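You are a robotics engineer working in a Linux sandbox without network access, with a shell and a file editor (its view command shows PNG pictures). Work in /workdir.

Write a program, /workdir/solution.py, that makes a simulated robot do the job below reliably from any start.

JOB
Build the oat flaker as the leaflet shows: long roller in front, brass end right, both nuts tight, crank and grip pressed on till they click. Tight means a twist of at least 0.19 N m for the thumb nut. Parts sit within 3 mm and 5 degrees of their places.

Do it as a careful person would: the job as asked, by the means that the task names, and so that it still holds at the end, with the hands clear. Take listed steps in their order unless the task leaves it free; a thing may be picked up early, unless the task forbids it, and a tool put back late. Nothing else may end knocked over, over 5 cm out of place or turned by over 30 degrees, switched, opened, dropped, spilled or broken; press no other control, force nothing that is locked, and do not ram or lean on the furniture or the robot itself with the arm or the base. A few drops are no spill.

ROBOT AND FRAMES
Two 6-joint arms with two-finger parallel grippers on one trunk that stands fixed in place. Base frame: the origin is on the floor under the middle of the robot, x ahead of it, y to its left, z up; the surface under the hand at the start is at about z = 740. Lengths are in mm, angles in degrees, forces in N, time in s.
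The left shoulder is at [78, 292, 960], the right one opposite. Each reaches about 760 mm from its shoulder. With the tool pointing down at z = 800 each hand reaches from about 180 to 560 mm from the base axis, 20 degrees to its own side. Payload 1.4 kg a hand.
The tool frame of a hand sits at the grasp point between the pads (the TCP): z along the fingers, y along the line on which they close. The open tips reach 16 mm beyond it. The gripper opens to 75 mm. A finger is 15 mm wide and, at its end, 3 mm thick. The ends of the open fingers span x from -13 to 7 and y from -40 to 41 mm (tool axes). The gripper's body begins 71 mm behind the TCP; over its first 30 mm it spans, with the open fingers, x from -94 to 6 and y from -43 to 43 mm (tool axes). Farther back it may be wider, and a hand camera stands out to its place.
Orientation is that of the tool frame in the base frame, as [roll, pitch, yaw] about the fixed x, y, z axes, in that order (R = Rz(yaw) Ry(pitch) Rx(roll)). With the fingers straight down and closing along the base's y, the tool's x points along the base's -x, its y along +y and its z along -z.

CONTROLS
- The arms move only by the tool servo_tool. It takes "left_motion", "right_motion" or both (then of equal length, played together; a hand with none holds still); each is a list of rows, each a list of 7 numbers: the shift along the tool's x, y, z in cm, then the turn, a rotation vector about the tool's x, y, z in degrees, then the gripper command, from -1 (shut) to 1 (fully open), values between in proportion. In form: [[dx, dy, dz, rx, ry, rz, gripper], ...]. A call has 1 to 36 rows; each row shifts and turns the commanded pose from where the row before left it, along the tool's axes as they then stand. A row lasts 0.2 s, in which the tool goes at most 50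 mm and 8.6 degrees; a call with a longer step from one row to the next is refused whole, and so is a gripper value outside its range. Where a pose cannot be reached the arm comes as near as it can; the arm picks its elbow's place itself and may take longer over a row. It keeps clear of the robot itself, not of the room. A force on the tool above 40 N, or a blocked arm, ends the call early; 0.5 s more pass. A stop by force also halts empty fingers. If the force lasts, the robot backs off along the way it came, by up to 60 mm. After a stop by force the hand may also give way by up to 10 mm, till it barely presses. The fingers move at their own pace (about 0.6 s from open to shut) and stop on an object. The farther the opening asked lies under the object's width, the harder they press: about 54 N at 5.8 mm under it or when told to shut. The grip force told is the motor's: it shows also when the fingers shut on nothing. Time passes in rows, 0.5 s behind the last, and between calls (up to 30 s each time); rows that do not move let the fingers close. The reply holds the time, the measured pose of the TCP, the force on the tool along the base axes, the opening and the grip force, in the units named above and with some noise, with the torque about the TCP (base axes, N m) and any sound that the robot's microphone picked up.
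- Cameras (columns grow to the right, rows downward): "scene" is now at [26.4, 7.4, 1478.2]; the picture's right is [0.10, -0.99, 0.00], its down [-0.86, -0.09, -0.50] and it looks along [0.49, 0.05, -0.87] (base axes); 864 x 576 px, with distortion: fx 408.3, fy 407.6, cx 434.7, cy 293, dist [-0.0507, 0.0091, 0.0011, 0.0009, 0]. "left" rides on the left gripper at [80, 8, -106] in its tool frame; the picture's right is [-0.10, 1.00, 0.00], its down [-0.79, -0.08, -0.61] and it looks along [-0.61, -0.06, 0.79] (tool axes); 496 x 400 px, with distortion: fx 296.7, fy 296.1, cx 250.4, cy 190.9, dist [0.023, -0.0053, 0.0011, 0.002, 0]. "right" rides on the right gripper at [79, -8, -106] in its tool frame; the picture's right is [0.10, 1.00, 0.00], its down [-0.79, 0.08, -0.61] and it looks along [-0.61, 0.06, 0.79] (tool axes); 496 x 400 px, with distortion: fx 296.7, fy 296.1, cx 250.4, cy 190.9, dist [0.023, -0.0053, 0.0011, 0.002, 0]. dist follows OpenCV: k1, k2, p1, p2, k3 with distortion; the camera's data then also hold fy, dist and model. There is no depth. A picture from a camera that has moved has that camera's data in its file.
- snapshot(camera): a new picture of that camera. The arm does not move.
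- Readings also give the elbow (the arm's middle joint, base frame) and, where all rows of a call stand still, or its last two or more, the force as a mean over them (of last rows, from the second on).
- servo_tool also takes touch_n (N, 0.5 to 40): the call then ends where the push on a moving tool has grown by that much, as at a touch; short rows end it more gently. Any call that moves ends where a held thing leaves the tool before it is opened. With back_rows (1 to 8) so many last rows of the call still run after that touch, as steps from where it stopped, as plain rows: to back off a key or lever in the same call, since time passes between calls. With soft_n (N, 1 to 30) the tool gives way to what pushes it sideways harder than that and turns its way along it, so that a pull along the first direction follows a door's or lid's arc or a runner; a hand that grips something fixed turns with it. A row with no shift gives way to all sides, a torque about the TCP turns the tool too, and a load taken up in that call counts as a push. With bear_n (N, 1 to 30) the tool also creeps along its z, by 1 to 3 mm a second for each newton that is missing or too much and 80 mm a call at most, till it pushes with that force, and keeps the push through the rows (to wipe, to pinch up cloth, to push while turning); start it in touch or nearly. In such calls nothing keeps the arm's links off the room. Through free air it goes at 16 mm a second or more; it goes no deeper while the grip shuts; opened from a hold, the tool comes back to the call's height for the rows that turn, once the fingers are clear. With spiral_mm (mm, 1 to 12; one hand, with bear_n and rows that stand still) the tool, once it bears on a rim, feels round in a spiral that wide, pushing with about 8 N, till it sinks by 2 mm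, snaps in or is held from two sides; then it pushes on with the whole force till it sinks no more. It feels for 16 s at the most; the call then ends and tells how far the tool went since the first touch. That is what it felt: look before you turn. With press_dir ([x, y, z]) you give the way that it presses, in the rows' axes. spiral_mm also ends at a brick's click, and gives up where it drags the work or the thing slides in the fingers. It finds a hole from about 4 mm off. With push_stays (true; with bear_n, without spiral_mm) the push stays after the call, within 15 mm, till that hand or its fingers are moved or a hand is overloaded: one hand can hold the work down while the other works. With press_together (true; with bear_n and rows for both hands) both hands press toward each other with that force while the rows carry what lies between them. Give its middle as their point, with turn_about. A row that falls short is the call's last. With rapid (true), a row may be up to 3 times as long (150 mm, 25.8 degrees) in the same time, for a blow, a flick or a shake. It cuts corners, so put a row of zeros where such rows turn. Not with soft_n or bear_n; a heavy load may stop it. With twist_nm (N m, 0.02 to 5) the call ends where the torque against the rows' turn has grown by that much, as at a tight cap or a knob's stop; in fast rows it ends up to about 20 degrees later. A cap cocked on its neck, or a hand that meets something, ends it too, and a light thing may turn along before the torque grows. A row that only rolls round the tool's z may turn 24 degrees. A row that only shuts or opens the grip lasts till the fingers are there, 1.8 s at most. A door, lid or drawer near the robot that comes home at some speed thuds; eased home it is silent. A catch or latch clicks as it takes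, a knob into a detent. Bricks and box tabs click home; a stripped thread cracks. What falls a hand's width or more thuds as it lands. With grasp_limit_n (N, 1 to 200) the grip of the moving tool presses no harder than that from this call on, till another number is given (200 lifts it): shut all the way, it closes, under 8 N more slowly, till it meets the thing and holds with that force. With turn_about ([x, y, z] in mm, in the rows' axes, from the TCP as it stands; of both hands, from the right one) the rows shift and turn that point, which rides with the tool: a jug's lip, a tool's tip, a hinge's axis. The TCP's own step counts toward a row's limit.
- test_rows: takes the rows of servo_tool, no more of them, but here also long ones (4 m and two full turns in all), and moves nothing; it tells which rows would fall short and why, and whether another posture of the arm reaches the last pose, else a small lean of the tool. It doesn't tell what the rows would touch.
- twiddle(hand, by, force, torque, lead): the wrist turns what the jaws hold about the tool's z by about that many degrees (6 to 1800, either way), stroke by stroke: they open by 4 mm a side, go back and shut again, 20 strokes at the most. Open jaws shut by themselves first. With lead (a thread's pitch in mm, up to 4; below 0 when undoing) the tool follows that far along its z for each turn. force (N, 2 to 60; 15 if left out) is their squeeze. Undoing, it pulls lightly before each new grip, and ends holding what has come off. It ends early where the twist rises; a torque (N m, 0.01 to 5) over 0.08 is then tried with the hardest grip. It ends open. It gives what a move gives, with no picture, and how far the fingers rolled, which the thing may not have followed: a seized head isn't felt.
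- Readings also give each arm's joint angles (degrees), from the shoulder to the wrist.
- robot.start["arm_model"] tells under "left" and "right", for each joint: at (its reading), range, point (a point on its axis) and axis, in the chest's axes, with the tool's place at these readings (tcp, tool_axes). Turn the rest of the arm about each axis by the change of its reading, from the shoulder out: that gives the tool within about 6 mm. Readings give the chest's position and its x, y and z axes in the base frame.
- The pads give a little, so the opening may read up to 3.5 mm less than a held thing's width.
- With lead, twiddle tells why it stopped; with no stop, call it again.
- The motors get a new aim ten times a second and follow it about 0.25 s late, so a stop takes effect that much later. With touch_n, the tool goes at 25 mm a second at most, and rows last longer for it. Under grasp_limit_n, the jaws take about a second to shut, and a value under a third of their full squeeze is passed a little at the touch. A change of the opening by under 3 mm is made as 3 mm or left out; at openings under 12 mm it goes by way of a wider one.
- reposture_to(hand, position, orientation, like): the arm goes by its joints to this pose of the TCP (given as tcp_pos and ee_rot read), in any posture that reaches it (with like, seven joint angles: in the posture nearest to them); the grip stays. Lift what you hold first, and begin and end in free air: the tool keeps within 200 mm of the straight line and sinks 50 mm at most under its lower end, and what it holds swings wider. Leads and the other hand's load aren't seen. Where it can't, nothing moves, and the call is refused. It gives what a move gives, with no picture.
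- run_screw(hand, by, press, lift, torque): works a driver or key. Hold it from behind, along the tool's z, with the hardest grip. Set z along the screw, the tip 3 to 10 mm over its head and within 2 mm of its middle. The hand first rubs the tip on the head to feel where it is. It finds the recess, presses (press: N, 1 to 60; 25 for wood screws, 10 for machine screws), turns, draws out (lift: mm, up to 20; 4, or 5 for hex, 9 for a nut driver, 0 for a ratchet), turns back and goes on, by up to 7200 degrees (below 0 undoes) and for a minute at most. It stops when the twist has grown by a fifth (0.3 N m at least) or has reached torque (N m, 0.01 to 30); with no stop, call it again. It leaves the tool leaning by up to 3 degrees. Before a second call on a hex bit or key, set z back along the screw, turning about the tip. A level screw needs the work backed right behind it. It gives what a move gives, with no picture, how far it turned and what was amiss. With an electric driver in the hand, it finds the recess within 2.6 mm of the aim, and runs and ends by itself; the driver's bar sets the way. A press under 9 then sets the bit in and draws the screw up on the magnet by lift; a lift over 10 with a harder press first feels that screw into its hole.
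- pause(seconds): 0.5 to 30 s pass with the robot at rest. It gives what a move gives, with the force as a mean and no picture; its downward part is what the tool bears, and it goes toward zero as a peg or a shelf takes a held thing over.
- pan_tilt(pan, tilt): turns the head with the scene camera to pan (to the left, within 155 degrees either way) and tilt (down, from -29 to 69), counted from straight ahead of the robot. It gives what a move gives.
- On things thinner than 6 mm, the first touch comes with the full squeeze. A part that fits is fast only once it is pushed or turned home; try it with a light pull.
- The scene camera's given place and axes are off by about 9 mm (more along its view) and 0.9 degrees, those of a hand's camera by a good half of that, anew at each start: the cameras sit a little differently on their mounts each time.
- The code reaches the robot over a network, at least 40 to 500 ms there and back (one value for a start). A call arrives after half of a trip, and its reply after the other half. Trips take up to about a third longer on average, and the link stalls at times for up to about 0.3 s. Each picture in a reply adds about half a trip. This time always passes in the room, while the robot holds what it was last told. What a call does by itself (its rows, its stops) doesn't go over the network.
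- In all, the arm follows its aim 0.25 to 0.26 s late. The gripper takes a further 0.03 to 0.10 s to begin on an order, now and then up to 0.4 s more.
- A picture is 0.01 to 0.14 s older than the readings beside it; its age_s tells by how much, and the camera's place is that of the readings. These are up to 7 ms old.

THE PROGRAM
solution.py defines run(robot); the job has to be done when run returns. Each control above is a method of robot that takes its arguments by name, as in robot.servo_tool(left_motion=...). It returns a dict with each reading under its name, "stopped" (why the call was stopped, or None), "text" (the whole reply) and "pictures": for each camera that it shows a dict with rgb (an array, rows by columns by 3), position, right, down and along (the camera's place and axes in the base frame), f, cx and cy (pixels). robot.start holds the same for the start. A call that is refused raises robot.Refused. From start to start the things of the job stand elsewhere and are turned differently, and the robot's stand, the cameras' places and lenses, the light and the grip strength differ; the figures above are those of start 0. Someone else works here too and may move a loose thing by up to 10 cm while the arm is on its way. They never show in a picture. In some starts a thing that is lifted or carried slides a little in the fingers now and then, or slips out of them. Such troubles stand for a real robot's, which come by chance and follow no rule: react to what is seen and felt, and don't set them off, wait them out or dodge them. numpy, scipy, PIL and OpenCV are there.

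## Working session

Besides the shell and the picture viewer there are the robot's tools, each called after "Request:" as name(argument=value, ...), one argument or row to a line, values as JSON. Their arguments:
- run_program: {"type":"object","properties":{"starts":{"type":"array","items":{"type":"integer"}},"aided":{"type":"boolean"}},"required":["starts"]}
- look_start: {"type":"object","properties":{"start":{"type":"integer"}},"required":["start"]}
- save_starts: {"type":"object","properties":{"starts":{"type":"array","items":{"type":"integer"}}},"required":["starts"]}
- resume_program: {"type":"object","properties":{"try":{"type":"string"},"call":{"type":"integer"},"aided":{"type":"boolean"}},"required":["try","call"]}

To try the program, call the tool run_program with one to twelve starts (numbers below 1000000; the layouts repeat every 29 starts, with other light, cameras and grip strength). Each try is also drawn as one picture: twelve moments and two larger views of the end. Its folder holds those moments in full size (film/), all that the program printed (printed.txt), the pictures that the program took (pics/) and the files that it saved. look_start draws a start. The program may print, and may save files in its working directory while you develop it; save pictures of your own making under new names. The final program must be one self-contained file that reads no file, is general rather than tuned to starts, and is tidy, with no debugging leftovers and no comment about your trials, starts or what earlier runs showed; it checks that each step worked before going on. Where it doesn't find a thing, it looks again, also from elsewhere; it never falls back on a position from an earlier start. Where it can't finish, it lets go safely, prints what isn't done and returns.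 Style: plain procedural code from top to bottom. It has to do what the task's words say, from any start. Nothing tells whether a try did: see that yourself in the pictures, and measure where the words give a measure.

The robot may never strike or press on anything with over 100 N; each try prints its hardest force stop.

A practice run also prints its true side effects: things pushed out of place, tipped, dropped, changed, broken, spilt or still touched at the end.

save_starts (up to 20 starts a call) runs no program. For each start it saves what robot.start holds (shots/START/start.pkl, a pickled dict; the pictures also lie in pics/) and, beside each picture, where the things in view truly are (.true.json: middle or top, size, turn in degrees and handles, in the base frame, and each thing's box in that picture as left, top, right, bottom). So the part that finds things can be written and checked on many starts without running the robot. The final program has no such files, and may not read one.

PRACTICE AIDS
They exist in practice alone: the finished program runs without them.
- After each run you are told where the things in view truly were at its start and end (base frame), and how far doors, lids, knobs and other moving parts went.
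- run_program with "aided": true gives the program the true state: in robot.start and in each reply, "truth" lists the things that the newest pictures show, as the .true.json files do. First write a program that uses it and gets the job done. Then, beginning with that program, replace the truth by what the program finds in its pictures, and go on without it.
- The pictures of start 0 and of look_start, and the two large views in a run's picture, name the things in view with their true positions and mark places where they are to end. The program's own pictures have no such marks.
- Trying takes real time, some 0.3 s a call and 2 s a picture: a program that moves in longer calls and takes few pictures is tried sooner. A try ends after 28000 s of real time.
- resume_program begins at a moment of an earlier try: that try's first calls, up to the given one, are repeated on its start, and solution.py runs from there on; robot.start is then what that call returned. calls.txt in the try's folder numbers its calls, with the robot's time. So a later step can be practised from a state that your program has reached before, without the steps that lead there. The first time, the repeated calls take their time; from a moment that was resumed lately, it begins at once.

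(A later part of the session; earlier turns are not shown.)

Request:
run_program(
  starts=[162,168,157,152,150,153,148,172,145,155,165,156],
)

```text
start 162: the program ran to its end; ended at 2595 s after 1071 calls; force stops 0; side effects: none; picture: runs/026_start162/film.png
truly, at the start (base frame, mm): flaker base middle [613.0, 113.0, 815.0], turned 12.0 degrees; flaker cheek middle [692.0, 258.0, 792.0], turned -86.0 degrees; bronze bearing middle [437.0, 52.0, 755.0], turned -58.0 degrees; bronze bearing middle [373.0, 219.0, 755.0], turned 160.0 degrees; flaker cheek middle [559.0, 250.0, 792.0], turned -104.0 degrees; bearing keeper middle [742.0, 493.0, 752.0], turned -25.0 degrees; bronze bearing middle [385.0, -96.0, 755.0], turned 79.0 degrees; bronze bearing middle [475.0, 188.0, 755.0], turned -87.0 degrees; long roller middle [420.0, 390.0, 768.0], turned 176.0 degrees; short roller middle [491.0, 398.0, 768.0], turned 176.0 degrees; flaker deck middle [631.0, -125.0, 744.0], turned -93.0 degrees; flaker hopper middle [764.0, -306.0, 784.0], turned 145.0 degrees; flaker hopper lid middle [543.0, -382.0, 757.0], turned -43.0 degrees; flake box middle [495.0, -162.0, 762.0], turned -96.0 degrees; thumb nut middle [446.0, 118.0, 748.0], turned 172.0 degrees; thumb nut middle [393.0, -40.0, 748.0], turned 76.0 degrees
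truly, at the end (base frame, mm): flaker base middle [408.0, 41.0, 815.0], turned -86.0 degrees; flaker cheek middle [411.0, -3.0, 806.0], turned -87.0 degrees; bearing keeper middle [405.0, 86.0, 858.0], turned 94.0 degrees; bronze bearing middle [387.0, 86.0, 844.0], turned -87.0 degrees; flaker cheek middle [405.0, 86.0, 806.0], turned -87.0 degrees; bearing keeper middle [411.0, -4.0, 858.0], turned -87.0 degrees; bronze bearing middle [392.0, -5.0, 844.0], turned -86.0 degrees; long roller middle [390.0, 29.0, 841.0], turned 3.0 degrees; short roller middle [427.0, 42.0, 841.0], turned 3.0 degrees; flaker deck middle [409.0, 42.0, 875.0], turned -87.0 degrees; flaker hopper middle [409.0, 41.0, 915.0], turned -86.0 degrees; flaker hopper lid middle [409.0, 41.0, 969.0], turned 94.0 degrees; flake box middle [400.0, 42.0, 782.0], turned -86.0 degrees; thumb nut middle [406.0, 86.0, 887.0], turned -74.0 degrees; thumb nut middle [411.0, -4.0, 887.0], turned 57.0 degrees; crank arm middle [396.0, -58.0, 811.0], turned 4.0 degrees
done
last step done 18 calls 1071 real 3932 cpu 268 sim 2595

start 168: the program ran to its end; ended at 2452 s after 999 calls; force stops 0; side effects: none; picture: runs/026_start168/film.png
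truly, at the start (base frame, mm): flaker base middle [569.0, 48.0, 815.0], turned -93.0 degrees; flaker cheek middle [560.0, 201.0, 792.0], turned -108.0 degrees; bearing keeper middle [455.0, 433.0, 752.0], turned 90.0 degrees; bronze bearing middle [337.0, -169.0, 755.0], turned -137.0 degrees; bronze bearing middle [445.0, 18.0, 755.0], turned -135.0 degrees; flaker cheek middle [555.0, 269.0, 792.0], turned -81.0 degrees; bearing keeper middle [640.0, 454.0, 752.0], turned -103.0 degrees; bronze bearing middle [457.0, 190.0, 755.0], turned -167.0 degrees; bronze bearing middle [338.0, 118.0, 755.0], turned 125.0 degrees; long roller middle [381.0, 307.0, 768.0], turned 180.0 degrees; short roller middle [451.0, 320.0, 768.0], turned 180.0 degrees; flaker deck middle [580.0, -140.0, 744.0], turned -91.0 degrees; flaker hopper middle [769.0, -167.0, 784.0], turned 115.0 degrees; flaker hopper lid middle [491.0, -350.0, 757.0], turned 98.0 degrees; flake box middle [436.0, -170.0, 762.0], turned -90.0 degrees; thumb nut middle [378.0, 50.0, 748.0], turned 44.0 degrees
truly, at the end (base frame, mm): flaker base middle [400.0, 48.0, 815.0], turned -91.0 degrees; flaker cheek middle [401.0, 94.0, 806.0], turned -91.0 degrees; bearing keeper middle [402.0, 93.0, 858.0], turned 89.0 degrees; bronze bearing middle [383.0, 94.0, 844.0], turned -91.0 degrees; flaker cheek middle [399.0, 4.0, 806.0], turned -91.0 degrees; bearing keeper middle [400.0, 3.0, 858.0], turned -91.0 degrees; bronze bearing middle [381.0, 4.0, 844.0], turned 89.0 degrees; long roller middle [382.0, 38.0, 841.0], turned 179.0 degrees; short roller middle [419.0, 50.0, 841.0], turned 179.0 degrees; flaker deck middle [400.0, 48.0, 875.0], turned -91.0 degrees; flaker hopper middle [400.0, 48.0,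 915.0], turned 88.0 degrees; flaker hopper lid middle [401.0, 48.0, 969.0], turned 88.0 degrees; flake box middle [392.0, 48.0, 782.0], turned -91.0 degrees; thumb nut middle [399.0, 3.0, 887.0], turned 78.0 degrees; thumb nut middle [401.0, 93.0, 887.0], turned -131.0 degrees; crank arm middle [380.0, -49.0, 811.0], turned 1.0 degrees
keeper: the keeper 1 was not where it had been seen
done
last step done 18 calls 999 real 3770 cpu 254 sim 2452

start 157: the program ran to its end; ended at 3017 s after 1121 calls; force stops 0; side effects: none; picture: runs/026_start157/film.png
truly, at the start (base frame, mm): flaker base middle [539.0, 134.0, 815.0], turned -85.0 degrees; flaker cheek middle [609.0, 273.0, 792.0], turned -90.0 degrees; bearing keeper middle [568.0, 427.0, 752.0], turned -117.0 degrees; bronze bearing middle [320.0, -109.0, 755.0], turned -108.0 degrees; bronze bearing middle [411.0, 203.0, 755.0], turned -59.0 degrees; flaker cheek middle [607.0, 308.0, 792.0], turned -92.0 degrees; bearing keeper middle [671.0, 491.0, 752.0], turned 16.0 degrees; bronze bearing middle [423.0, 148.0, 755.0], turned -75.0 degrees; bronze bearing middle [410.0, 37.0, 755.0], turned -176.0 degrees; long roller middle [381.0, 357.0, 768.0], turned 180.0 degrees; short roller middle [451.0, 370.0, 768.0], turned 180.0 degrees; flaker deck middle [570.0, -75.0, 744.0], turned -87.0 degrees; flaker hopper middle [784.0, -189.0, 784.0], turned 151.0 degrees; flaker hopper lid middle [507.0, -309.0, 757.0], turned -109.0 degrees; flake box middle [429.0, -124.0, 762.0], turned -86.0 degrees; thumb nut middle [338.0, 97.0, 748.0], turned -179.0 degrees
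truly, at the end (base frame, mm): flaker base middle [404.0, 100.0, 815.0], turned -89.0 degrees; flaker cheek middle [404.0, 145.0, 806.0], turned -89.0 degrees; bearing keeper middle [404.0, 145.0, 858.0], turned -90.0 degrees; bronze bearing middle [386.0, 55.0, 844.0], turned 91.0 degrees; flaker cheek middle [405.0, 55.0, 806.0], turned -90.0 degrees; bearing keeper middle [405.0, 56.0, 858.0], turned -89.0 degrees; bronze bearing middle [385.0, 146.0, 844.0], turned -89.0 degrees; long roller middle [386.0, 89.0, 841.0], turned 1.0 degrees; short roller middle [423.0, 102.0, 841.0], turned 0.0 degrees; flaker deck middle [404.0, 101.0, 875.0], turned -89.0 degrees; flaker hopper middle [404.0, 100.0, 915.0], turned -89.0 degrees; flaker hopper lid middle [404.0, 100.0, 969.0], turned -89.0 degrees; flake box middle [396.0, 99.0, 782.0], turned -89.0 degrees; thumb nut middle [405.0, 55.0, 887.0], turned 152.0 degrees; crank arm middle [386.0, 2.0, 811.0], turned -180.0 degrees; crank grip middle [385.0, -18.0, 779.0], turned -179.0 degrees
bearing: stopped in row 6 (left hand): the held thing left the tool; the commanded pose is now the measured one
hopper: the hopper has to be taken another way
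done
last step done 18 calls 1121 real 4511 cpu 285 sim 3017

start 152: the program ran to its end; ended at 2892 s after 1104 calls; force stops 0; side effects: none; picture: runs/026_start152/film.png
truly, at the start (base frame, mm): flaker base middle [545.0, 57.0, 815.0], turned 119.0 degrees; flaker cheek middle [587.0, 216.0, 792.0], turned -88.0 degrees; bearing keeper middle [654.0, 329.0, 752.0], turned -178.0 degrees; bronze bearing middle [500.0, 209.0, 755.0], turned -134.0 degrees; bronze bearing middle [396.0, 6.0, 755.0], turned 6.0 degrees; flaker cheek middle [566.0, 299.0, 792.0], turned -68.0 degrees; bearing keeper middle [598.0, 494.0, 752.0], turned 171.0 degrees; bronze bearing middle [354.0, 151.0, 755.0], turned 37.0 degrees; bronze bearing middle [567.0, 394.0, 755.0], turned -72.0 degrees; long roller middle [340.0, 327.0, 768.0], turned -175.0 degrees; short roller middle [409.0, 346.0, 768.0], turned -175.0 degrees; flaker deck middle [597.0, -146.0, 744.0], turned -77.0 degrees; flaker hopper middle [790.0, -289.0, 784.0], turned -137.0 degrees; flaker hopper lid middle [497.0, -341.0, 757.0], turned 4.0 degrees; flake box middle [399.0, -185.0, 762.0], turned -175.0 degrees; thumb nut middle [400.0, 94.0, 748.0], turned 72.0 degrees
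truly, at the end (base frame, mm): flaker base middle [391.0, 33.0, 815.0], turned -93.0 degrees; flaker cheek middle [393.0, 78.0, 806.0], turned -93.0 degrees; bearing keeper middle [388.0, -13.0, 858.0], turned -93.0 degrees; bronze bearing middle [375.0, 79.0, 844.0], turned -93.0 degrees; flaker cheek middle [388.0, -12.0, 806.0], turned -93.0 degrees; bearing keeper middle [394.0, 77.0, 858.0], turned 87.0 degrees; bronze bearing middle [370.0, -11.0, 844.0], turned -93.0 degrees; long roller middle [372.0, 23.0, 841.0], turned 177.0 degrees; short roller middle [409.0, 33.0, 841.0], turned -3.0 degrees; flaker deck middle [391.0, 33.0, 875.0], turned -93.0 degrees; flaker hopper middle [392.0, 33.0, 915.0], turned -93.0 degrees; flaker hopper lid middle [392.0, 33.0, 969.0], turned 87.0 degrees; flake box middle [382.0, 32.0, 782.0], turned -93.0 degrees; thumb nut middle [388.0, -12.0, 887.0], turned 44.0 degrees; thumb nut middle [393.0, 78.0, 887.0], turned -99.0 degrees; crank arm middle [367.0, -64.0, 811.0], turned 176.0 degrees
cheek: stopped in row 6 (left hand): the held thing left the tool; the commanded pose is now the measured one
nut: stopped in row 24 (left hand): the held thing left the tool; the commanded pose is now the measured one
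box: a pose was out of reach
box: stopped in row 28 (right hand): the held thing left the tool; the commanded pose is now the measured one
box: the box was not where it had been seen
box: the fingers missed the box
box: a pose was out of reach
done
last step done 18 calls 1104 real 4317 cpu 304 sim 2892

start 150: the program ran to its end; ended at 2561 s after 1043 calls; force stops 0; side effects: none; picture: runs/026_start150/film.png
truly, at the start (base frame, mm): flaker base middle [445.0, 99.0, 815.0], turned 102.0 degrees; flaker cheek middle [567.0, 275.0, 792.0], turned -81.0 degrees; bearing keeper middle [526.0, 411.0, 752.0], turned -89.0 degrees; bronze bearing middle [299.0, -43.0, 755.0], turned 22.0 degrees; bronze bearing middle [269.0, 67.0, 755.0], turned 178.0 degrees; flaker cheek middle [498.0, 348.0, 792.0], turned -89.0 degrees; bearing keeper middle [641.0, 503.0, 752.0], turned 39.0 degrees; bronze bearing middle [460.0, 267.0, 755.0], turned -2.0 degrees; bronze bearing middle [262.0, 112.0, 755.0], turned 4.0 degrees; long roller middle [324.0, 334.0, 768.0], turned -172.0 degrees; short roller middle [392.0, 356.0, 768.0], turned -172.0 degrees; flaker deck middle [566.0, -91.0, 744.0], turned -97.0 degrees; flaker hopper middle [574.0, -331.0, 784.0], turned 49.0 degrees; flaker hopper lid middle [410.0, -361.0, 757.0], turned -109.0 degrees; flake box middle [385.0, -151.0, 762.0], turned -105.0 degrees; thumb nut middle [313.0, 125.0, 748.0], turned -65.0 degrees
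truly, at the end (base frame, mm): flaker base middle [400.0, 98.0, 815.0], turned -91.0 degrees; flaker cheek middle [400.0, 144.0, 806.0], turned -91.0 degrees; bearing keeper middle [400.0, 143.0, 858.0], turned -91.0 degrees; bronze bearing middle [382.0, 144.0, 844.0], turned -91.0 degrees; flaker cheek middle [399.0, 54.0, 806.0], turned -91.0 degrees; bearing keeper middle [399.0, 53.0, 858.0], turned 90.0 degrees; bronze bearing middle [380.0, 54.0, 844.0], turned 89.0 degrees; long roller middle [381.0, 88.0, 841.0], turned 179.0 degrees; short roller middle [418.0, 99.0, 841.0], turned 179.0 degrees; flaker deck middle [400.0, 99.0, 875.0], turned -91.0 degrees; flaker hopper middle [400.0, 99.0, 915.0], turned 89.0 degrees; flaker hopper lid middle [401.0, 100.0, 969.0], turned -91.0 degrees; flake box middle [391.0, 98.0, 782.0], turned -91.0 degrees; thumb nut middle [399.0, 53.0, 887.0], turned -62.0 degrees; crank arm middle [380.0, 1.0, 811.0], turned 0.0 degrees; crank grip middle [380.0, -20.0, 779.0], turned 179.0 degrees
keeper: the keeper 2 was not where it had been seen
box: a pose was out of reach
done
last step done 18 calls 1043 real 3815 cpu 259 sim 2561

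start 153: the program ran to its end; ended at 2495 s after 994 calls; force stops 0; side effects: none; picture: runs/026_start153/film.png
truly, at the start (base frame, mm): flaker base middle [542.0, 84.0, 815.0], turned 94.0 degrees; flaker cheek middle [566.0, 262.0, 792.0], turned -96.0 degrees; bearing keeper middle [404.0, 490.0, 752.0], turned -104.0 degrees; bronze bearing middle [416.0, 209.0, 755.0], turned 51.0 degrees; bronze bearing middle [272.0, 293.0, 755.0], turned -147.0 degrees; flaker cheek middle [572.0, 359.0, 792.0], turned -74.0 degrees; bearing keeper middle [658.0, 463.0, 752.0], turned 3.0 degrees; bronze bearing middle [288.0, 342.0, 755.0], turned -11.0 degrees; bronze bearing middle [374.0, 110.0, 755.0], turned -113.0 degrees; long roller middle [351.0, 335.0, 768.0], turned -171.0 degrees; short roller middle [418.0, 359.0, 768.0], turned -171.0 degrees; flaker deck middle [555.0, -106.0, 744.0], turned -82.0 degrees; flaker hopper middle [602.0, -294.0, 784.0], turned 166.0 degrees; flaker hopper lid middle [445.0, -267.0, 757.0], turned -153.0 degrees; flake box middle [296.0, -220.0, 762.0], turned 176.0 degrees; thumb nut middle [309.0, 113.0, 748.0], turned -79.0 degrees
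truly, at the end (base frame, mm): flaker base middle [413.0, 48.0, 815.0], turned -94.0 degrees; flaker cheek middle [417.0, 93.0, 806.0], turned -94.0 degrees; bearing keeper middle [416.0, 93.0, 858.0], turned -94.0 degrees; bronze bearing middle [398.0, 95.0, 844.0], turned -94.0 degrees; flaker cheek middle [410.0, 3.0, 806.0], turned -94.0 degrees; bearing keeper middle [410.0, 4.0, 858.0], turned -94.0 degrees; bronze bearing middle [392.0, 5.0, 844.0], turned -94.0 degrees; long roller middle [394.0, 38.0, 841.0], turned 176.0 degrees; short roller middle [432.0, 46.0, 841.0], turned 176.0 degrees; flaker deck middle [414.0, 48.0, 875.0], turned -94.0 degrees; flaker hopper middle [413.0, 48.0, 915.0], turned -94.0 degrees; flaker hopper lid middle [413.0, 48.0, 969.0], turned -93.0 degrees; flake box middle [405.0, 48.0, 782.0], turned -94.0 degrees; thumb nut middle [416.0, 93.0, 887.0], turned 150.0 degrees; thumb nut middle [410.0, 3.0, 887.0], turned -115.0 degrees; crank arm middle [386.0, -49.0, 811.0], turned 176.0 degrees
done
last step done 18 calls 994 real 3634 cpu 253 sim 2495

start 148: the program ran to its end; ended at 2824 s after 1204 calls; force stops 0; side effects: none; picture: runs/026_start148/film.png
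truly, at the start (base frame, mm): flaker base middle [568.0, 21.0, 815.0], turned 1.0 degrees; flaker cheek middle [617.0, 168.0, 792.0], turned -81.0 degrees; bearing keeper middle [485.0, 420.0, 752.0], turned -151.0 degrees; bronze bearing middle [395.0, 99.0, 755.0], turned -18.0 degrees; bronze bearing middle [328.0, 156.0, 755.0], turned 166.0 degrees; flaker cheek middle [627.0, 251.0, 792.0], turned -82.0 degrees; bearing keeper middle [598.0, 456.0, 752.0], turned -58.0 degrees; bronze bearing middle [430.0, -63.0, 755.0], turned -143.0 degrees; bronze bearing middle [528.0, 153.0, 755.0], turned 108.0 degrees; long roller middle [400.0, 260.0, 768.0], turned 168.0 degrees; short roller middle [471.0, 258.0, 768.0], turned 168.0 degrees; flaker deck middle [558.0, -187.0, 744.0], turned 68.0 degrees; flaker hopper middle [639.0, -352.0, 784.0], turned -129.0 degrees; flaker hopper lid middle [446.0, -409.0, 757.0], turned -151.0 degrees; flake box middle [382.0, -265.0, 762.0], turned -3.0 degrees; thumb nut middle [379.0, 18.0, 748.0], turned -107.0 degrees
truly, at the end (base frame, mm): flaker base middle [402.0, 27.0, 815.0], turned -88.0 degrees; flaker cheek middle [400.0, 72.0, 806.0], turned -88.0 degrees; bearing keeper middle [400.0, 72.0, 858.0], turned -88.0 degrees; bronze bearing middle [382.0, 72.0, 844.0], turned 92.0 degrees; flaker cheek middle [404.0, -17.0, 806.0], turned -88.0 degrees; bearing keeper middle [404.0, -18.0, 858.0], turned 92.0 degrees; bronze bearing middle [385.0, -18.0, 844.0], turned 92.0 degrees; long roller middle [384.0, 15.0, 841.0], turned -178.0 degrees; short roller middle [420.0, 29.0, 841.0], turned 2.0 degrees; flaker deck middle [402.0, 27.0, 875.0], turned 92.0 degrees; flaker hopper middle [402.0, 27.0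, 915.0], turned -88.0 degrees; flaker hopper lid middle [401.0, 26.0, 969.0], turned -88.0 degrees; flake box middle [394.0, 26.0, 782.0], turned -88.0 degrees; thumb nut middle [401.0, 72.0, 887.0], turned -98.0 degrees; thumb nut middle [404.0, -18.0, 887.0], turned -114.0 degrees; crank arm middle [388.0, -72.0, 811.0], turned 4.0 degrees
bearing: the bearing 2 was not where it had been seen
keeper: stopped in row 5 (left hand): the held thing left the tool; the commanded pose is now the measured one
grip: the grip would not go in
box: stopped in row 5 (right hand): the held thing left the tool; the commanded pose is now the measured one
done
last step done 18 calls 1204 real 4617 cpu 299 sim 2824

start 172: the program ran to its end; ended at 2532 s after 1022 calls; force stops 0; side effects: none; picture: runs/026_start172/film.png
truly, at the start (base frame, mm): flaker base middle [459.0, 164.0, 815.0], turned -98.0 degrees; flaker cheek middle [540.0, 316.0, 792.0], turned -93.0 degrees; bronze bearing middle [588.0, 100.0, 755.0], turned -78.0 degrees; bronze bearing middle [435.0, 323.0, 755.0], turned -114.0 degrees; flaker cheek middle [545.0, 360.0, 792.0], turned -97.0 degrees; bearing keeper middle [471.0, 407.0, 752.0], turned -88.0 degrees; bronze bearing middle [316.0, 81.0, 755.0], turned 3.0 degrees; bronze bearing middle [368.0, 531.0, 755.0], turned -175.0 degrees; long roller middle [286.0, 377.0, 768.0], turned -178.0 degrees; short roller middle [356.0, 392.0, 768.0], turned -178.0 degrees; flaker deck middle [513.0, -45.0, 744.0], turned -81.0 degrees; flaker hopper middle [607.0, -279.0, 784.0], turned -98.0 degrees; flaker hopper lid middle [469.0, -212.0, 757.0], turned -116.0 degrees; flake box middle [375.0, -87.0, 762.0], turned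 91.0 degrees; thumb nut middle [289.0, 197.0, 748.0], turned 65.0 degrees; thumb nut middle [293.0, 1.0, 748.0], turned 129.0 degrees
truly, at the end (base frame, mm): flaker base middle [411.0, 61.0, 815.0], turned -95.0 degrees; flaker cheek middle [416.0, 105.0, 806.0], turned -95.0 degrees; bearing keeper middle [407.0, 16.0, 858.0], turned -95.0 degrees; bronze bearing middle [389.0, 18.0, 844.0], turned 85.0 degrees; flaker cheek middle [407.0, 16.0, 806.0], turned -95.0 degrees; bearing keeper middle [416.0, 106.0, 858.0], turned -95.0 degrees; bronze bearing middle [397.0, 108.0, 844.0], turned 85.0 degrees; long roller middle [392.0, 51.0, 841.0], turned -5.0 degrees; short roller middle [430.0, 60.0, 841.0], turned -5.0 degrees; flaker deck middle [411.0, 61.0, 875.0], turned -95.0 degrees; flaker hopper middle [411.0, 61.0, 915.0], turned -95.0 degrees; flaker hopper lid middle [410.0, 60.0, 969.0], turned -95.0 degrees; flake box middle [403.0, 61.0, 782.0], turned -95.0 degrees; thumb nut middle [407.0, 16.0, 887.0], turned 177.0 degrees; crank arm middle [383.0, -35.0, 811.0], turned 174.0 degrees; crank grip middle [380.0, -56.0, 779.0], turned 175.0 degrees
done
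last step done 18 calls 1022 real 3873 cpu 257 sim 2532

start 145: the program ran to its end; ended at 2394 s after 1004 calls; force stops 0; side effects: none; picture: runs/026_start145/film.png
truly, at the start (base frame, mm): flaker base middle [518.0, 130.0, 815.0], turned -93.0 degrees; flaker cheek middle [567.0, 280.0, 792.0], turned -74.0 degrees; bearing keeper middle [621.0, 536.0, 752.0], turned 29.0 degrees; bronze bearing middle [355.0, 242.0, 755.0], turned 10.0 degrees; bronze bearing middle [289.0, 181.0, 755.0], turned 7.0 degrees; flaker cheek middle [520.0, 399.0, 792.0], turned -123.0 degrees; bearing keeper middle [469.0, 569.0, 752.0], turned 37.0 degrees; bronze bearing middle [308.0, 46.0, 755.0], turned 145.0 degrees; bronze bearing middle [402.0, 216.0, 755.0], turned 19.0 degrees; long roller middle [358.0, 360.0, 768.0], turned 179.0 degrees; short roller middle [429.0, 371.0, 768.0], turned 179.0 degrees; flaker deck middle [546.0, -71.0, 744.0], turned -90.0 degrees; flaker hopper middle [548.0, -241.0, 784.0], turned -149.0 degrees; flaker hopper lid middle [390.0, -270.0, 757.0], turned 113.0 degrees; flake box middle [389.0, -135.0, 762.0], turned 80.0 degrees; thumb nut middle [361.0, 131.0, 748.0], turned -62.0 degrees
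truly, at the end (base frame, mm): flaker base middle [402.0, 105.0, 815.0], turned -93.0 degrees; flaker cheek middle [404.0, 150.0, 806.0], turned -93.0 degrees; bearing keeper middle [400.0, 60.0, 858.0], turned 87.0 degrees; flaker cheek middle [400.0, 60.0, 806.0], turned -93.0 degrees; bearing keeper middle [404.0, 150.0, 858.0], turned 87.0 degrees; bronze bearing middle [382.0, 61.0, 844.0], turned 87.0 degrees; bronze bearing middle [386.0, 151.0, 844.0], turned 87.0 degrees; long roller middle [383.0, 95.0, 841.0], turned 177.0 degrees; short roller middle [420.0, 106.0, 841.0], turned -3.0 degrees; flaker deck middle [402.0, 106.0, 875.0], turned -93.0 degrees; flaker hopper middle [402.0, 106.0, 915.0], turned -93.0 degrees; flaker hopper lid middle [403.0, 107.0, 969.0], turned 87.0 degrees; flake box middle [394.0, 105.0, 782.0], turned -93.0 degrees; thumb nut middle [400.0, 60.0, 887.0], turned -15.0 degrees; crank arm middle [377.0, 8.0, 811.0], turned 177.0 degrees; crank grip middle [374.0, -12.0, 779.0], turned 177.0 degrees
nut: the nut 2 was not where it had been seen
done
last step done 18 calls 1004 real 3760 cpu 258 sim 2394

start 155: the program ran to its end; ended at 2672 s after 1115 calls; force stops 0; side effects: none; picture: runs/026_start155/film.png
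truly, at the start (base frame, mm): flaker base middle [525.0, 200.0, 815.0], turned -90.0 degrees; flaker cheek middle [556.0, 358.0, 792.0], turned -86.0 degrees; bearing keeper middle [616.0, 588.0, 752.0], turned 173.0 degrees; bronze bearing middle [460.0, 396.0, 755.0], turned 119.0 degrees; bronze bearing middle [627.0, 260.0, 755.0], turned -142.0 degrees; flaker cheek middle [582.0, 422.0, 792.0], turned -94.0 degrees; bearing keeper middle [772.0, 472.0, 752.0], turned -3.0 degrees; bronze bearing middle [344.0, 308.0, 755.0], turned -13.0 degrees; bronze bearing middle [344.0, 64.0, 755.0], turned -5.0 degrees; long roller middle [414.0, 518.0, 768.0], turned 174.0 degrees; short roller middle [485.0, 523.0, 768.0], turned 174.0 degrees; flaker deck middle [594.0, -13.0, 744.0], turned -90.0 degrees; flaker hopper middle [628.0, -242.0, 784.0], turned -2.0 degrees; flaker hopper lid middle [425.0, -129.0, 757.0], turned -90.0 degrees; flake box middle [404.0, -20.0, 762.0], turned -82.0 degrees; thumb nut middle [397.0, 256.0, 748.0], turned -112.0 degrees
truly, at the end (base frame, mm): flaker base middle [415.0, 48.0, 815.0], turned -89.0 degrees; flaker cheek middle [414.0, 94.0, 806.0], turned -89.0 degrees; bearing keeper middle [415.0, 4.0, 858.0], turned 91.0 degrees; bronze bearing middle [397.0, 3.0, 844.0], turned 91.0 degrees; flaker cheek middle [415.0, 3.0, 806.0], turned -89.0 degrees; bearing keeper middle [414.0, 93.0, 858.0], turned -89.0 degrees; bronze bearing middle [396.0, 94.0, 844.0], turned 91.0 degrees; long roller middle [397.0, 37.0, 841.0], turned -179.0 degrees; short roller middle [433.0, 49.0, 841.0], turned -179.0 degrees; flaker deck middle [415.0, 49.0, 875.0], turned -89.0 degrees; flaker hopper middle [415.0, 48.0, 915.0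], turned 91.0 degrees; flaker hopper lid middle [414.0, 48.0, 969.0], turned -89.0 degrees; flake box middle [406.0, 48.0, 782.0], turned -89.0 degrees; thumb nut middle [416.0, 3.0, 887.0], turned -91.0 degrees; thumb nut middle [414.0, 93.0, 887.0], turned 154.0 degrees; crank arm middle [397.0, -50.0, 811.0], turned -179.0 degrees
bearing: the bearing 2 was not where it had been seen
keeper: the keeper 2 was not where it had been seen
done
last step done 18 calls 1115 real 4225 cpu 294 sim 2672

start 165: the program ran to its end; ended at 2606 s after 1087 calls; force stops 0; side effects: none; picture: runs/026_start165/film.png
truly, at the start (base frame, mm): flaker base middle [528.0, 51.0, 815.0], turned -92.0 degrees; flaker cheek middle [513.0, 249.0, 792.0], turned -69.0 degrees; bearing keeper middle [590.0, 431.0, 752.0], turned -176.0 degrees; bronze bearing middle [321.0, -119.0, 755.0], turned 162.0 degrees; bronze bearing middle [512.0, 356.0, 755.0], turned -37.0 degrees; flaker cheek middle [543.0, 313.0, 792.0], turned -91.0 degrees; bearing keeper middle [588.0, 559.0, 752.0], turned -105.0 degrees; bronze bearing middle [508.0, 185.0, 755.0], turned 147.0 degrees; bronze bearing middle [342.0, 136.0, 755.0], turned 140.0 degrees; long roller middle [336.0, 349.0, 768.0], turned -177.0 degrees; short roller middle [405.0, 366.0, 768.0], turned -177.0 degrees; flaker deck middle [570.0, -134.0, 744.0], turned 88.0 degrees; flaker hopper middle [614.0, -295.0, 784.0], turned -10.0 degrees; flaker hopper lid middle [458.0, -264.0, 757.0], turned -93.0 degrees; flake box middle [397.0, -93.0, 762.0], turned 179.0 degrees; thumb nut middle [419.0, 91.0, 748.0], turned -101.0 degrees
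truly, at the end (base frame, mm): flaker base middle [408.0, 48.0, 815.0], turned -94.0 degrees; flaker cheek middle [411.0, 93.0, 806.0], turned -94.0 degrees; bearing keeper middle [405.0, 3.0, 858.0], turned 86.0 degrees; bronze bearing middle [387.0, 4.0, 844.0], turned -93.0 degrees; flaker cheek middle [406.0, 3.0, 806.0], turned -94.0 degrees; bearing keeper middle [411.0, 93.0, 858.0], turned -94.0 degrees; bronze bearing middle [393.0, 94.0, 844.0], turned -94.0 degrees; long roller middle [390.0, 38.0, 841.0], turned 176.0 degrees; short roller middle [427.0, 47.0, 841.0], turned 176.0 degrees; flaker deck middle [408.0, 48.0, 875.0], turned 86.0 degrees; flaker hopper middle [408.0, 48.0, 915.0], turned 86.0 degrees; flaker hopper lid middle [408.0, 48.0, 969.0], turned -94.0 degrees; flake box middle [400.0, 47.0, 782.0], turned -94.0 degrees; thumb nut middle [411.0, 93.0, 887.0], turned -116.0 degrees; thumb nut middle [405.0, 3.0, 887.0], turned -101.0 degrees; crank arm middle [383.0, -49.0, 811.0], turned 176.0 degrees
base: the bearing 2 was not where it had been seen
crank: the crank is not to be seen on its shaft
done
last step done 18 calls 1087 real 3914 cpu 271 sim 2606

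start 156: the program ran to its end; ended at 2748 s after 936 calls; force stops 0; side effects: none; picture: runs/026_start156/film.png
truly, at the start (base frame, mm): flaker base middle [465.0, 74.0, 815.0], turned -101.0 degrees; flaker cheek middle [520.0, 224.0, 792.0], turned -91.0 degrees; bearing keeper middle [597.0, 442.0, 752.0], turned 157.0 degrees; bronze bearing middle [270.0, -63.0, 755.0], turned 176.0 degrees; bronze bearing middle [444.0, 371.0, 755.0], turned 103.0 degrees; flaker cheek middle [590.0, 269.0, 792.0], turned -86.0 degrees; bearing keeper middle [290.0, 154.0, 752.0], turned 21.0 degrees; bronze bearing middle [581.0, 156.0, 755.0], turned 105.0 degrees; bronze bearing middle [431.0, 239.0, 755.0], turned -75.0 degrees; long roller middle [301.0, 318.0, 768.0], turned -172.0 degrees; short roller middle [369.0, 341.0, 768.0], turned -172.0 degrees; flaker deck middle [509.0, -122.0, 744.0], turned -64.0 degrees; flaker hopper middle [617.0, -276.0, 784.0], turned -89.0 degrees; flaker hopper lid middle [385.0, -352.0, 757.0], turned 90.0 degrees; flake box middle [329.0, -213.0, 762.0], turned 95.0 degrees; thumb nut middle [306.0, 55.0, 748.0], turned 28.0 degrees
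truly, at the end (base frame, mm): flaker base middle [410.0, 51.0, 815.0], turned -95.0 degrees; flaker cheek middle [413.0, 96.0, 806.0], turned -95.0 degrees; bearing keeper middle [414.0, 96.0, 858.0], turned 85.0 degrees; bronze bearing middle [387.0, 8.0, 844.0], turned 85.0 degrees; flaker cheek middle [406.0, 6.0, 806.0], turned -95.0 degrees; bearing keeper middle [405.0, 5.0, 858.0], turned 86.0 degrees; bronze bearing middle [395.0, 98.0, 844.0], turned 85.0 degrees; long roller middle [390.0, 41.0, 841.0], turned -5.0 degrees; short roller middle [428.0, 51.0, 841.0], turned 175.0 degrees; flaker deck middle [409.0, 50.0, 875.0], turned -95.0 degrees; flaker hopper middle [410.0, 50.0, 915.0], turned -95.0 degrees; flaker hopper lid middle [410.0, 49.0, 969.0], turned 85.0 degrees; flake box middle [401.0, 51.0, 782.0], turned -95.0 degrees; thumb nut middle [406.0, 6.0, 887.0], turned -43.0 degrees; crank arm middle [383.0, -45.0, 811.0], turned -4.0 degrees; crank grip middle [381.0, -66.0, 779.0], turned 175.0 degrees
bearing: a pose was out of reach
keeper: the keeper 2 was not where it had been seen
done
last step done 18 calls 936 real 4191 cpu 252 sim 2747
```

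```bash
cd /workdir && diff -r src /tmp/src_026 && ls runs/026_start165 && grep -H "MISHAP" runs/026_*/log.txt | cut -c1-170
```

```text
calls.pkl
calls.txt
film
film.png
log.txt
looks.pkl
pics
printed.txt
solution.py
state_00.pkl
state_01.pkl
state_02.pkl
state_03.pkl
state_04.pkl
state_05.pkl
state_06.pkl
state_07.pkl
state_08.pkl
state_09.pkl
state_10.pkl
state_11.pkl
state_12.pkl
state_13.pkl
state_14.pkl
state_15.pkl
state_16.pkl
state_17.pkl
state_18.pkl
state_19.pkl
state_end.pkl
runs/026_start145/log.txt: 437  1019 MISHAP the nut 2 was not where it had been seen
runs/026_start148/log.txt: 267   632 MISHAP the bearing 2 was not where it had been seen
runs/026_start148/log.txt: 438  1006 MISHAP stopped in row 5 (left hand): the held thing left the tool; the commanded pose is now the measured one
runs/026_start148/log.txt: 978  2352 MISHAP the grip would not go in
runs/026_start148/log.txt:1158  2720 MISHAP stopped in row 5 (right hand): the held thing left the tool; the commanded pose is now the measured one
runs/026_start150/log.txt: 410   993 MISHAP the keeper 2 was not where it had been seen
runs/026_start150/log.txt:1031  2524 MISHAP a pose was out of reach
runs/026_start152/log.txt: 188   489 MISHAP stopped in row 6 (left hand): the held thing left the tool; the commanded pose is now the measured one
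runs/026_start152/log.txt: 606  1570 MISHAP stopped in row 24 (left hand): the held thing left the tool; the commanded pose is now the measured one
runs/026_start152/log.txt:1013  2639 MISHAP a pose was out of reach
runs/026_start152/log.txt:1026  2680 MISHAP the box was not where it had been seen
runs/026_start152/log.txt:1039  2718 MISHAP the fingers missed the box
runs/026_start152/log.txt:1091  2850 MISHAP a pose was out of reach
runs/026_start155/log.txt: 217   534 MISHAP the bearing 2 was not where it had been seen
runs/026_start155/log.txt: 425  1007 MISHAP the keeper 2 was not where it had been seen
runs/026_start156/log.txt: 290   838 MISHAP the keeper 2 was not where it had been seen
runs/026_start157/log.txt: 269   730 MISHAP stopped in row 6 (left hand): the held thing left the tool; the commanded pose is now the measured one
runs/026_start157/log.txt: 980  2644 MISHAP the hopper has to be taken another way
runs/026_start165/log.txt:  18    78 MISHAP the bearing 2 was not where it had been seen
runs/026_start165/log.txt: 834  2032 MISHAP the crank is not to be seen on its shaft
runs/026_start168/log.txt: 390   939 MISHAP the keeper 1 was not where it had been seen
```

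View /workdir/runs/026_start165/film.png

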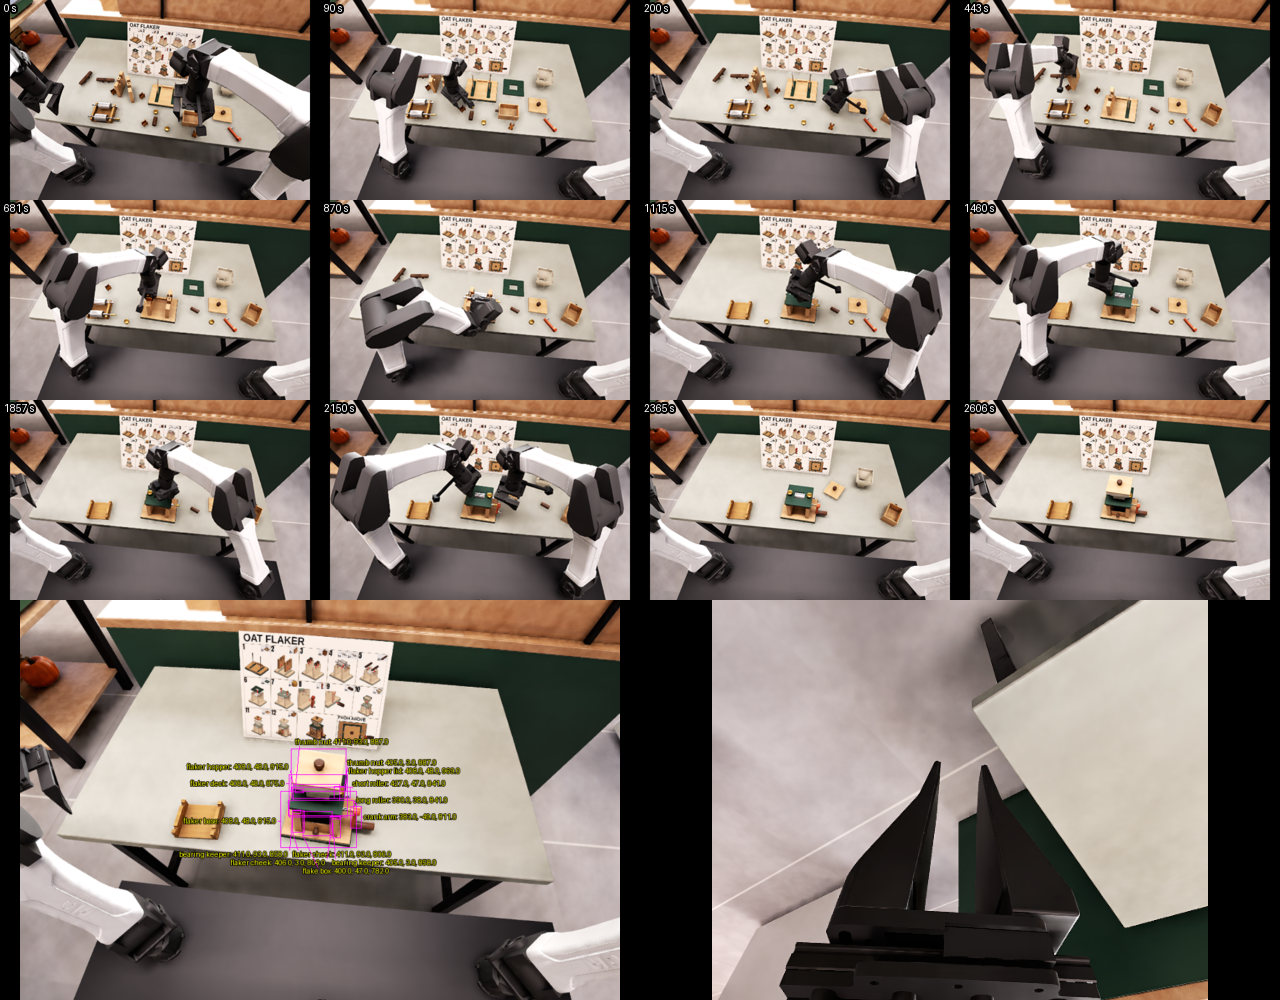

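```bash
cd /workdir && cat dev/lg.sh; grep -h "out of reach" runs/026_*/log.txt | grep CALL | cut -c1-700; W=200 bash dev/lg.sh 026_start152 995 1104 | grep -v confirm | cut -c1-210 | head -150
```

```text
# lg.sh RUN FROM TO [extra filter] : compact log between calls
awk -v a=$2 -v b=$3 '$1+0>=a && $1+0<=b' /workdir/runs/$1/log.txt | grep -v "confirm\|common_grasp\|stopover\|track .*True\|check_place\|hunt\|refresh\|recover\|set_opening\|travel\|enter  ->\|slide_home\|insert\|fetch\|let_go\|check_seated\|  enter <${4:+\\|$4}" | sed 's/<[a-z]* *[0-9]*>//; s/  */ /g; s/\[ /[/g; s/ -> / /' | cut -c1-${W:-150}
1031  2524 CALL servo_tool {} | left hand out of reach, approached as far as the arm can: row 28 (row 28: the arm would meet the robot's body; short by 3.0 mm and 0.0 degrees) left joints allow a turn about the tool's z of: [20.0, -160.0]
1013  2639  CALL servo_tool {} | right hand out of reach, approached as far as the arm can: row 23 (row 23: the arm would meet the robot's body; short by 7.0 mm and 1.0 degrees) right joints allow a turn about the tool's z of: [160.0, 0.0]
1091  2850 CALL servo_tool {} | left hand out of reach, approached as far as the arm can: row 29 (row 29: the arm would meet the robot's body; short by 4.0 mm and 0.0 degrees) left joints allow a turn about the tool's z of: [30.0, -150.0]
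 143   439  CALL servo_tool {} | left hand out of reach, approached as far as the arm can: row 34 (row 34: the arm would meet the robot's body; short by 23.0 mm and 4.0 degrees) left joints allow a turn about the tool's z of: [70.0, -140.0]
 995 2583 lead 7*20 3.5 2.4 0.0 2 off [-3.4 3.9 2.1] rot [1.3 1.2 0.2] F [1. 1. 4.] 
 997 2585 inspect True off [-3.5 2.8 2.1] rot [0.7 0.5 0.1] F [-3. -3. -3.] 
 997 2585 slide_on True off [-3.5 2.8 2.1] rot [0.7 0.5 0.1] F [-3. -3. -3.] 
 997 2585 slide_in off [-3.5 2.8 2.1] rot [0.7 0.5 0.1] F [-3. -3. -3.] (5s)
1000 2589 find_among lid hopper ([0. 0. 80.],[0. 0. 84.],[0. 0. 86.],[0. 0. 92.]) 1..0 True 
1000 2589 ==== DONE 17 115s
1002 2596 ==== STEP 18 box
1002 2596 start_box [0. 1. 19.] 59.5
1002 2596 take box [right g1792 open20 cost0.7 way[-11. 20. 39.]] [0. 0. 25.]
1002 2596 reach_for box [right g1792 open20 cost0.7 way[-11. 20. 39.]] [6. -48. 52.]
1003 2607 is_in_place right box
1004 2607 is_in_place True 
1006 2615 is_in_place right box
1007 2615 is_in_place True 
1013 2639 CALL servo_tool {} | right hand out of reach, approached as far as the arm can: row 23 (row 23: the arm would meet the robot's body; short by 7.0 mm and 1.0 degrees) right joints allow a tur
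1013 2639 MISHAP a pose was out of reach
1013 2639 put_away right
1013 2639 set_down box [right g1792 open20 cost0.3 way[0. 22. 39.]]
1014 2646 CALL servo_tool {} | right joints allow a turn about the tool's z of: [90.0, -150.0] heard: thud stopped in row 28 (right hand): the held thing left the tool; the commanded pose is now the m
1017 2652 search box [565. -208. 975.] 135 
1017 2652 search box q0.65 c0.92 m0.65 
1017 2652 ==== STEP 18 box
1017 2652 start_box [0. 1. 19.] 59.5
1017 2652 examine box
1017 2652 look_at right [766. -189. 762.] 258.2 48.1
1019 2659 look_at 
1019 2659 search box [766. -189. 762.] 35 q0.65 c0.93 m0.64 
1019 2659 move_aside (box) ([right g1797 open20 cost0.2 way[-0. -12. 43.]],[left g1802 open20 cost0.3 way[0. -0. 45.]],[right g1682 open20 cost0.3 way[0. -0. 45.]],[right g1792 open20 cost0.4 way[-1. 
1019 2659 take box [right g1782 open13 cost3.9 way[-24. -30. 23.]] [0. 0. 25.]
1019 2659 reach_for box [right g1782 open13 cost3.9 way[-24. -30. 23.]] [11. -48. 47.]
1020 2664 is_in_place right box
1021 2664 is_in_place True 
1023 2672 is_in_place right box
1024 2672 track box False m0.32/q0.40/L908/s28 m0.41/q0.47/L821/s19 moved [-0. -0. -0. -0. 0. 0.]
1024 2672 search box [767. -173. 763.] 130 (3s)
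1024 2672 look_at right [767. -173. 763.] 300
1026 2680 look_at 
1026 2680 search box [767. -173. 763.] 150 q0.78 c0.95 m0.77 
1026 2680 is_in_place False (5s)
1026 2680 MISHAP the box was not where it had been seen
1029 2688 search box [778. -188. 762.] 135 q0.65 c0.92 m0.65 
1029 2688 ==== STEP 18 box
1029 2688 start_box [0. 1. 19.] 59.5
1029 2688 examine box
1029 2688 look_at right [767. -189. 762.] 258.2 48.1
1031 2695 look_at 
1031 2695 search box [767. -189. 762.] 35 q0.65 c0.96 m0.63 
1031 2695 move_aside (box) ([right g1797 open20 cost0.2 way[-0. -12. 43.]],[left g1802 open20 cost0.3 way[0. -0. 45.]],[right g1682 open20 cost0.3 way[0. -0. 45.]],[right g1792 open20 cost0.4 way[-1. 
1031 2695 take box [right g463 open20 cost3.0 way[-32. 22. 23.]] [0. 0. 25.]
1031 2695 reach_for box [right g463 open20 cost3.0 way[-32. 22. 23.]] [-33. 9. 45.]
1032 2702 is_in_place right box
1033 2702 is_in_place True 
1035 2710 is_in_place right box
1036 2710 is_in_place True 
1039 2718 MISHAP the fingers missed the box
1043 2730 search box [782. -197. 763.] 135 q0.73 c0.96 m0.73 
1043 2730 ==== STEP 18 box
1043 2730 start_box [0. 1. 19.] 59.5
1043 2730 examine box
1043 2730 look_at right [755. -208. 763.] 258.2 60.0
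1045 2736 look_at 
1045 2736 search box [755. -208. 763.] 35 q0.80 c0.90 m0.80 
1045 2736 move_aside (box) ([right g1797 open20 cost0.2 way[-0. -12. 43.]],[left g1802 open20 cost0.3 way[0. -0. 45.]],[right g1682 open20 cost0.3 way[0. -0. 45.]],[right g1792 open20 cost0.4 way[-1. 
1045 2736 take box [right g465 open20 cost1.2 way[-30. 12. 32.]] [0. 0. 25.]
1045 2736 reach_for box [right g465 open20 cost1.2 way[-30. 12. 32.]] [-33. 4. 31.]
1046 2741 is_in_place right box
1047 2741 is_in_place True 
1048 2746 is_in_place right box
1049 2746 is_in_place True 
1055 2758 set_down box [right g465 open20 cost2.0 way[-28. -16. 32.]]
1061 2775 is_in_place right box
1062 2775 is_in_place True 
1062 2775 move_aside True (3s)
1062 2775 take box [right g1797 open20 cost0.3 way[-6. 10. 43.]] [0. 0. 25.]
1062 2775 reach_for box [right g1797 open20 cost0.3 way[-6. 10. 43.]] [3. -48. 53.]
1063 2779 is_in_place right box
1064 2779 is_in_place True 
1065 2783 is_in_place right box
1066 2783 is_in_place True 
1073 2802 inspect True off [0.3 -64.6 5.5] rot [0.6 0.2 -0.1] F [-0. 0. 2.] 
1074 2802 inspect True off [0.2 -64.5 5.4] rot [0.6 0.2 -0.1] F [-0. 0. 2.] 
1076 2806 inspect True off [0.5 -66.4 -0.8] rot [-0. -0. 0.] F [-1. -0. -0.] 
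1077 2811 slide_in 
1077 2811 line_up 50.5
1079 2814 inspect True off [0.9 -50.3 -0.2] rot [-0.1 -0.1 -0. ] F [-0. -1. 0.] 
1079 2814 line_up off [0.9 -50.3 -0.2] rot [-0.1 -0.1 -0. ] F [-0. -1. 0.] 
1079 2814 slide_on 
1080 2818 lead 49..42 off [-0.7 -42.6 -0. ] rot [0.1 0.1 0.1] F [-0. -2. -1.] 
1081 2821 lead 40..19 off [0.4 -19.7 -0.5] rot [-0.1 0. 0. ] F [-1. -1. -0.] 
1082 2824 lead 18..2 off [0.3 -3.3 0.9] rot [-0.1 -0.1 0.2] F [-3. -1. -3.] 
1083 2826 lead 2..-2 off [-0.7 0.5 0.8] rot [0.1 -0.1 0. ] F [2. 2. 0.] 
1085 2828 inspect True off [-2.3 2.6 0.3] rot [-0.2 -0.1 -0.5] F [0. -0. 0.] 
1085 2828 slide_on True off [-2.3 2.6 0.3] rot [-0.2 -0.1 -0.5] F [0. -0. 0.] 
1085 2828 slide_in off [-2.3 2.6 0.3] rot [-0.2 -0.1 -0.5] F [0. -0. 0.] (2s)
1088 2837 spot_on right box ([0. -59. 19.]) 1..0
1089 2837 find_among box base ([0. -59. 19.]) 1..0 True 
1091 2850 CALL servo_tool {} | left hand out of reach, approached as far as the arm can: row 29 (row 29: the arm would meet the robot's body; short by 4.0 mm and 0.0 degrees) left joints allow a turn 
1091 2850 MISHAP a pose was out of reach
1094 2858 ==== STEP 18 box
1102 2883 find_among box base ([0. 1. 19.],[0. -2. 19.],[0. -5. 19.],[0. -11. 19.]) 1..0 True 
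1102 2883 ==== DONE 18 35s
```

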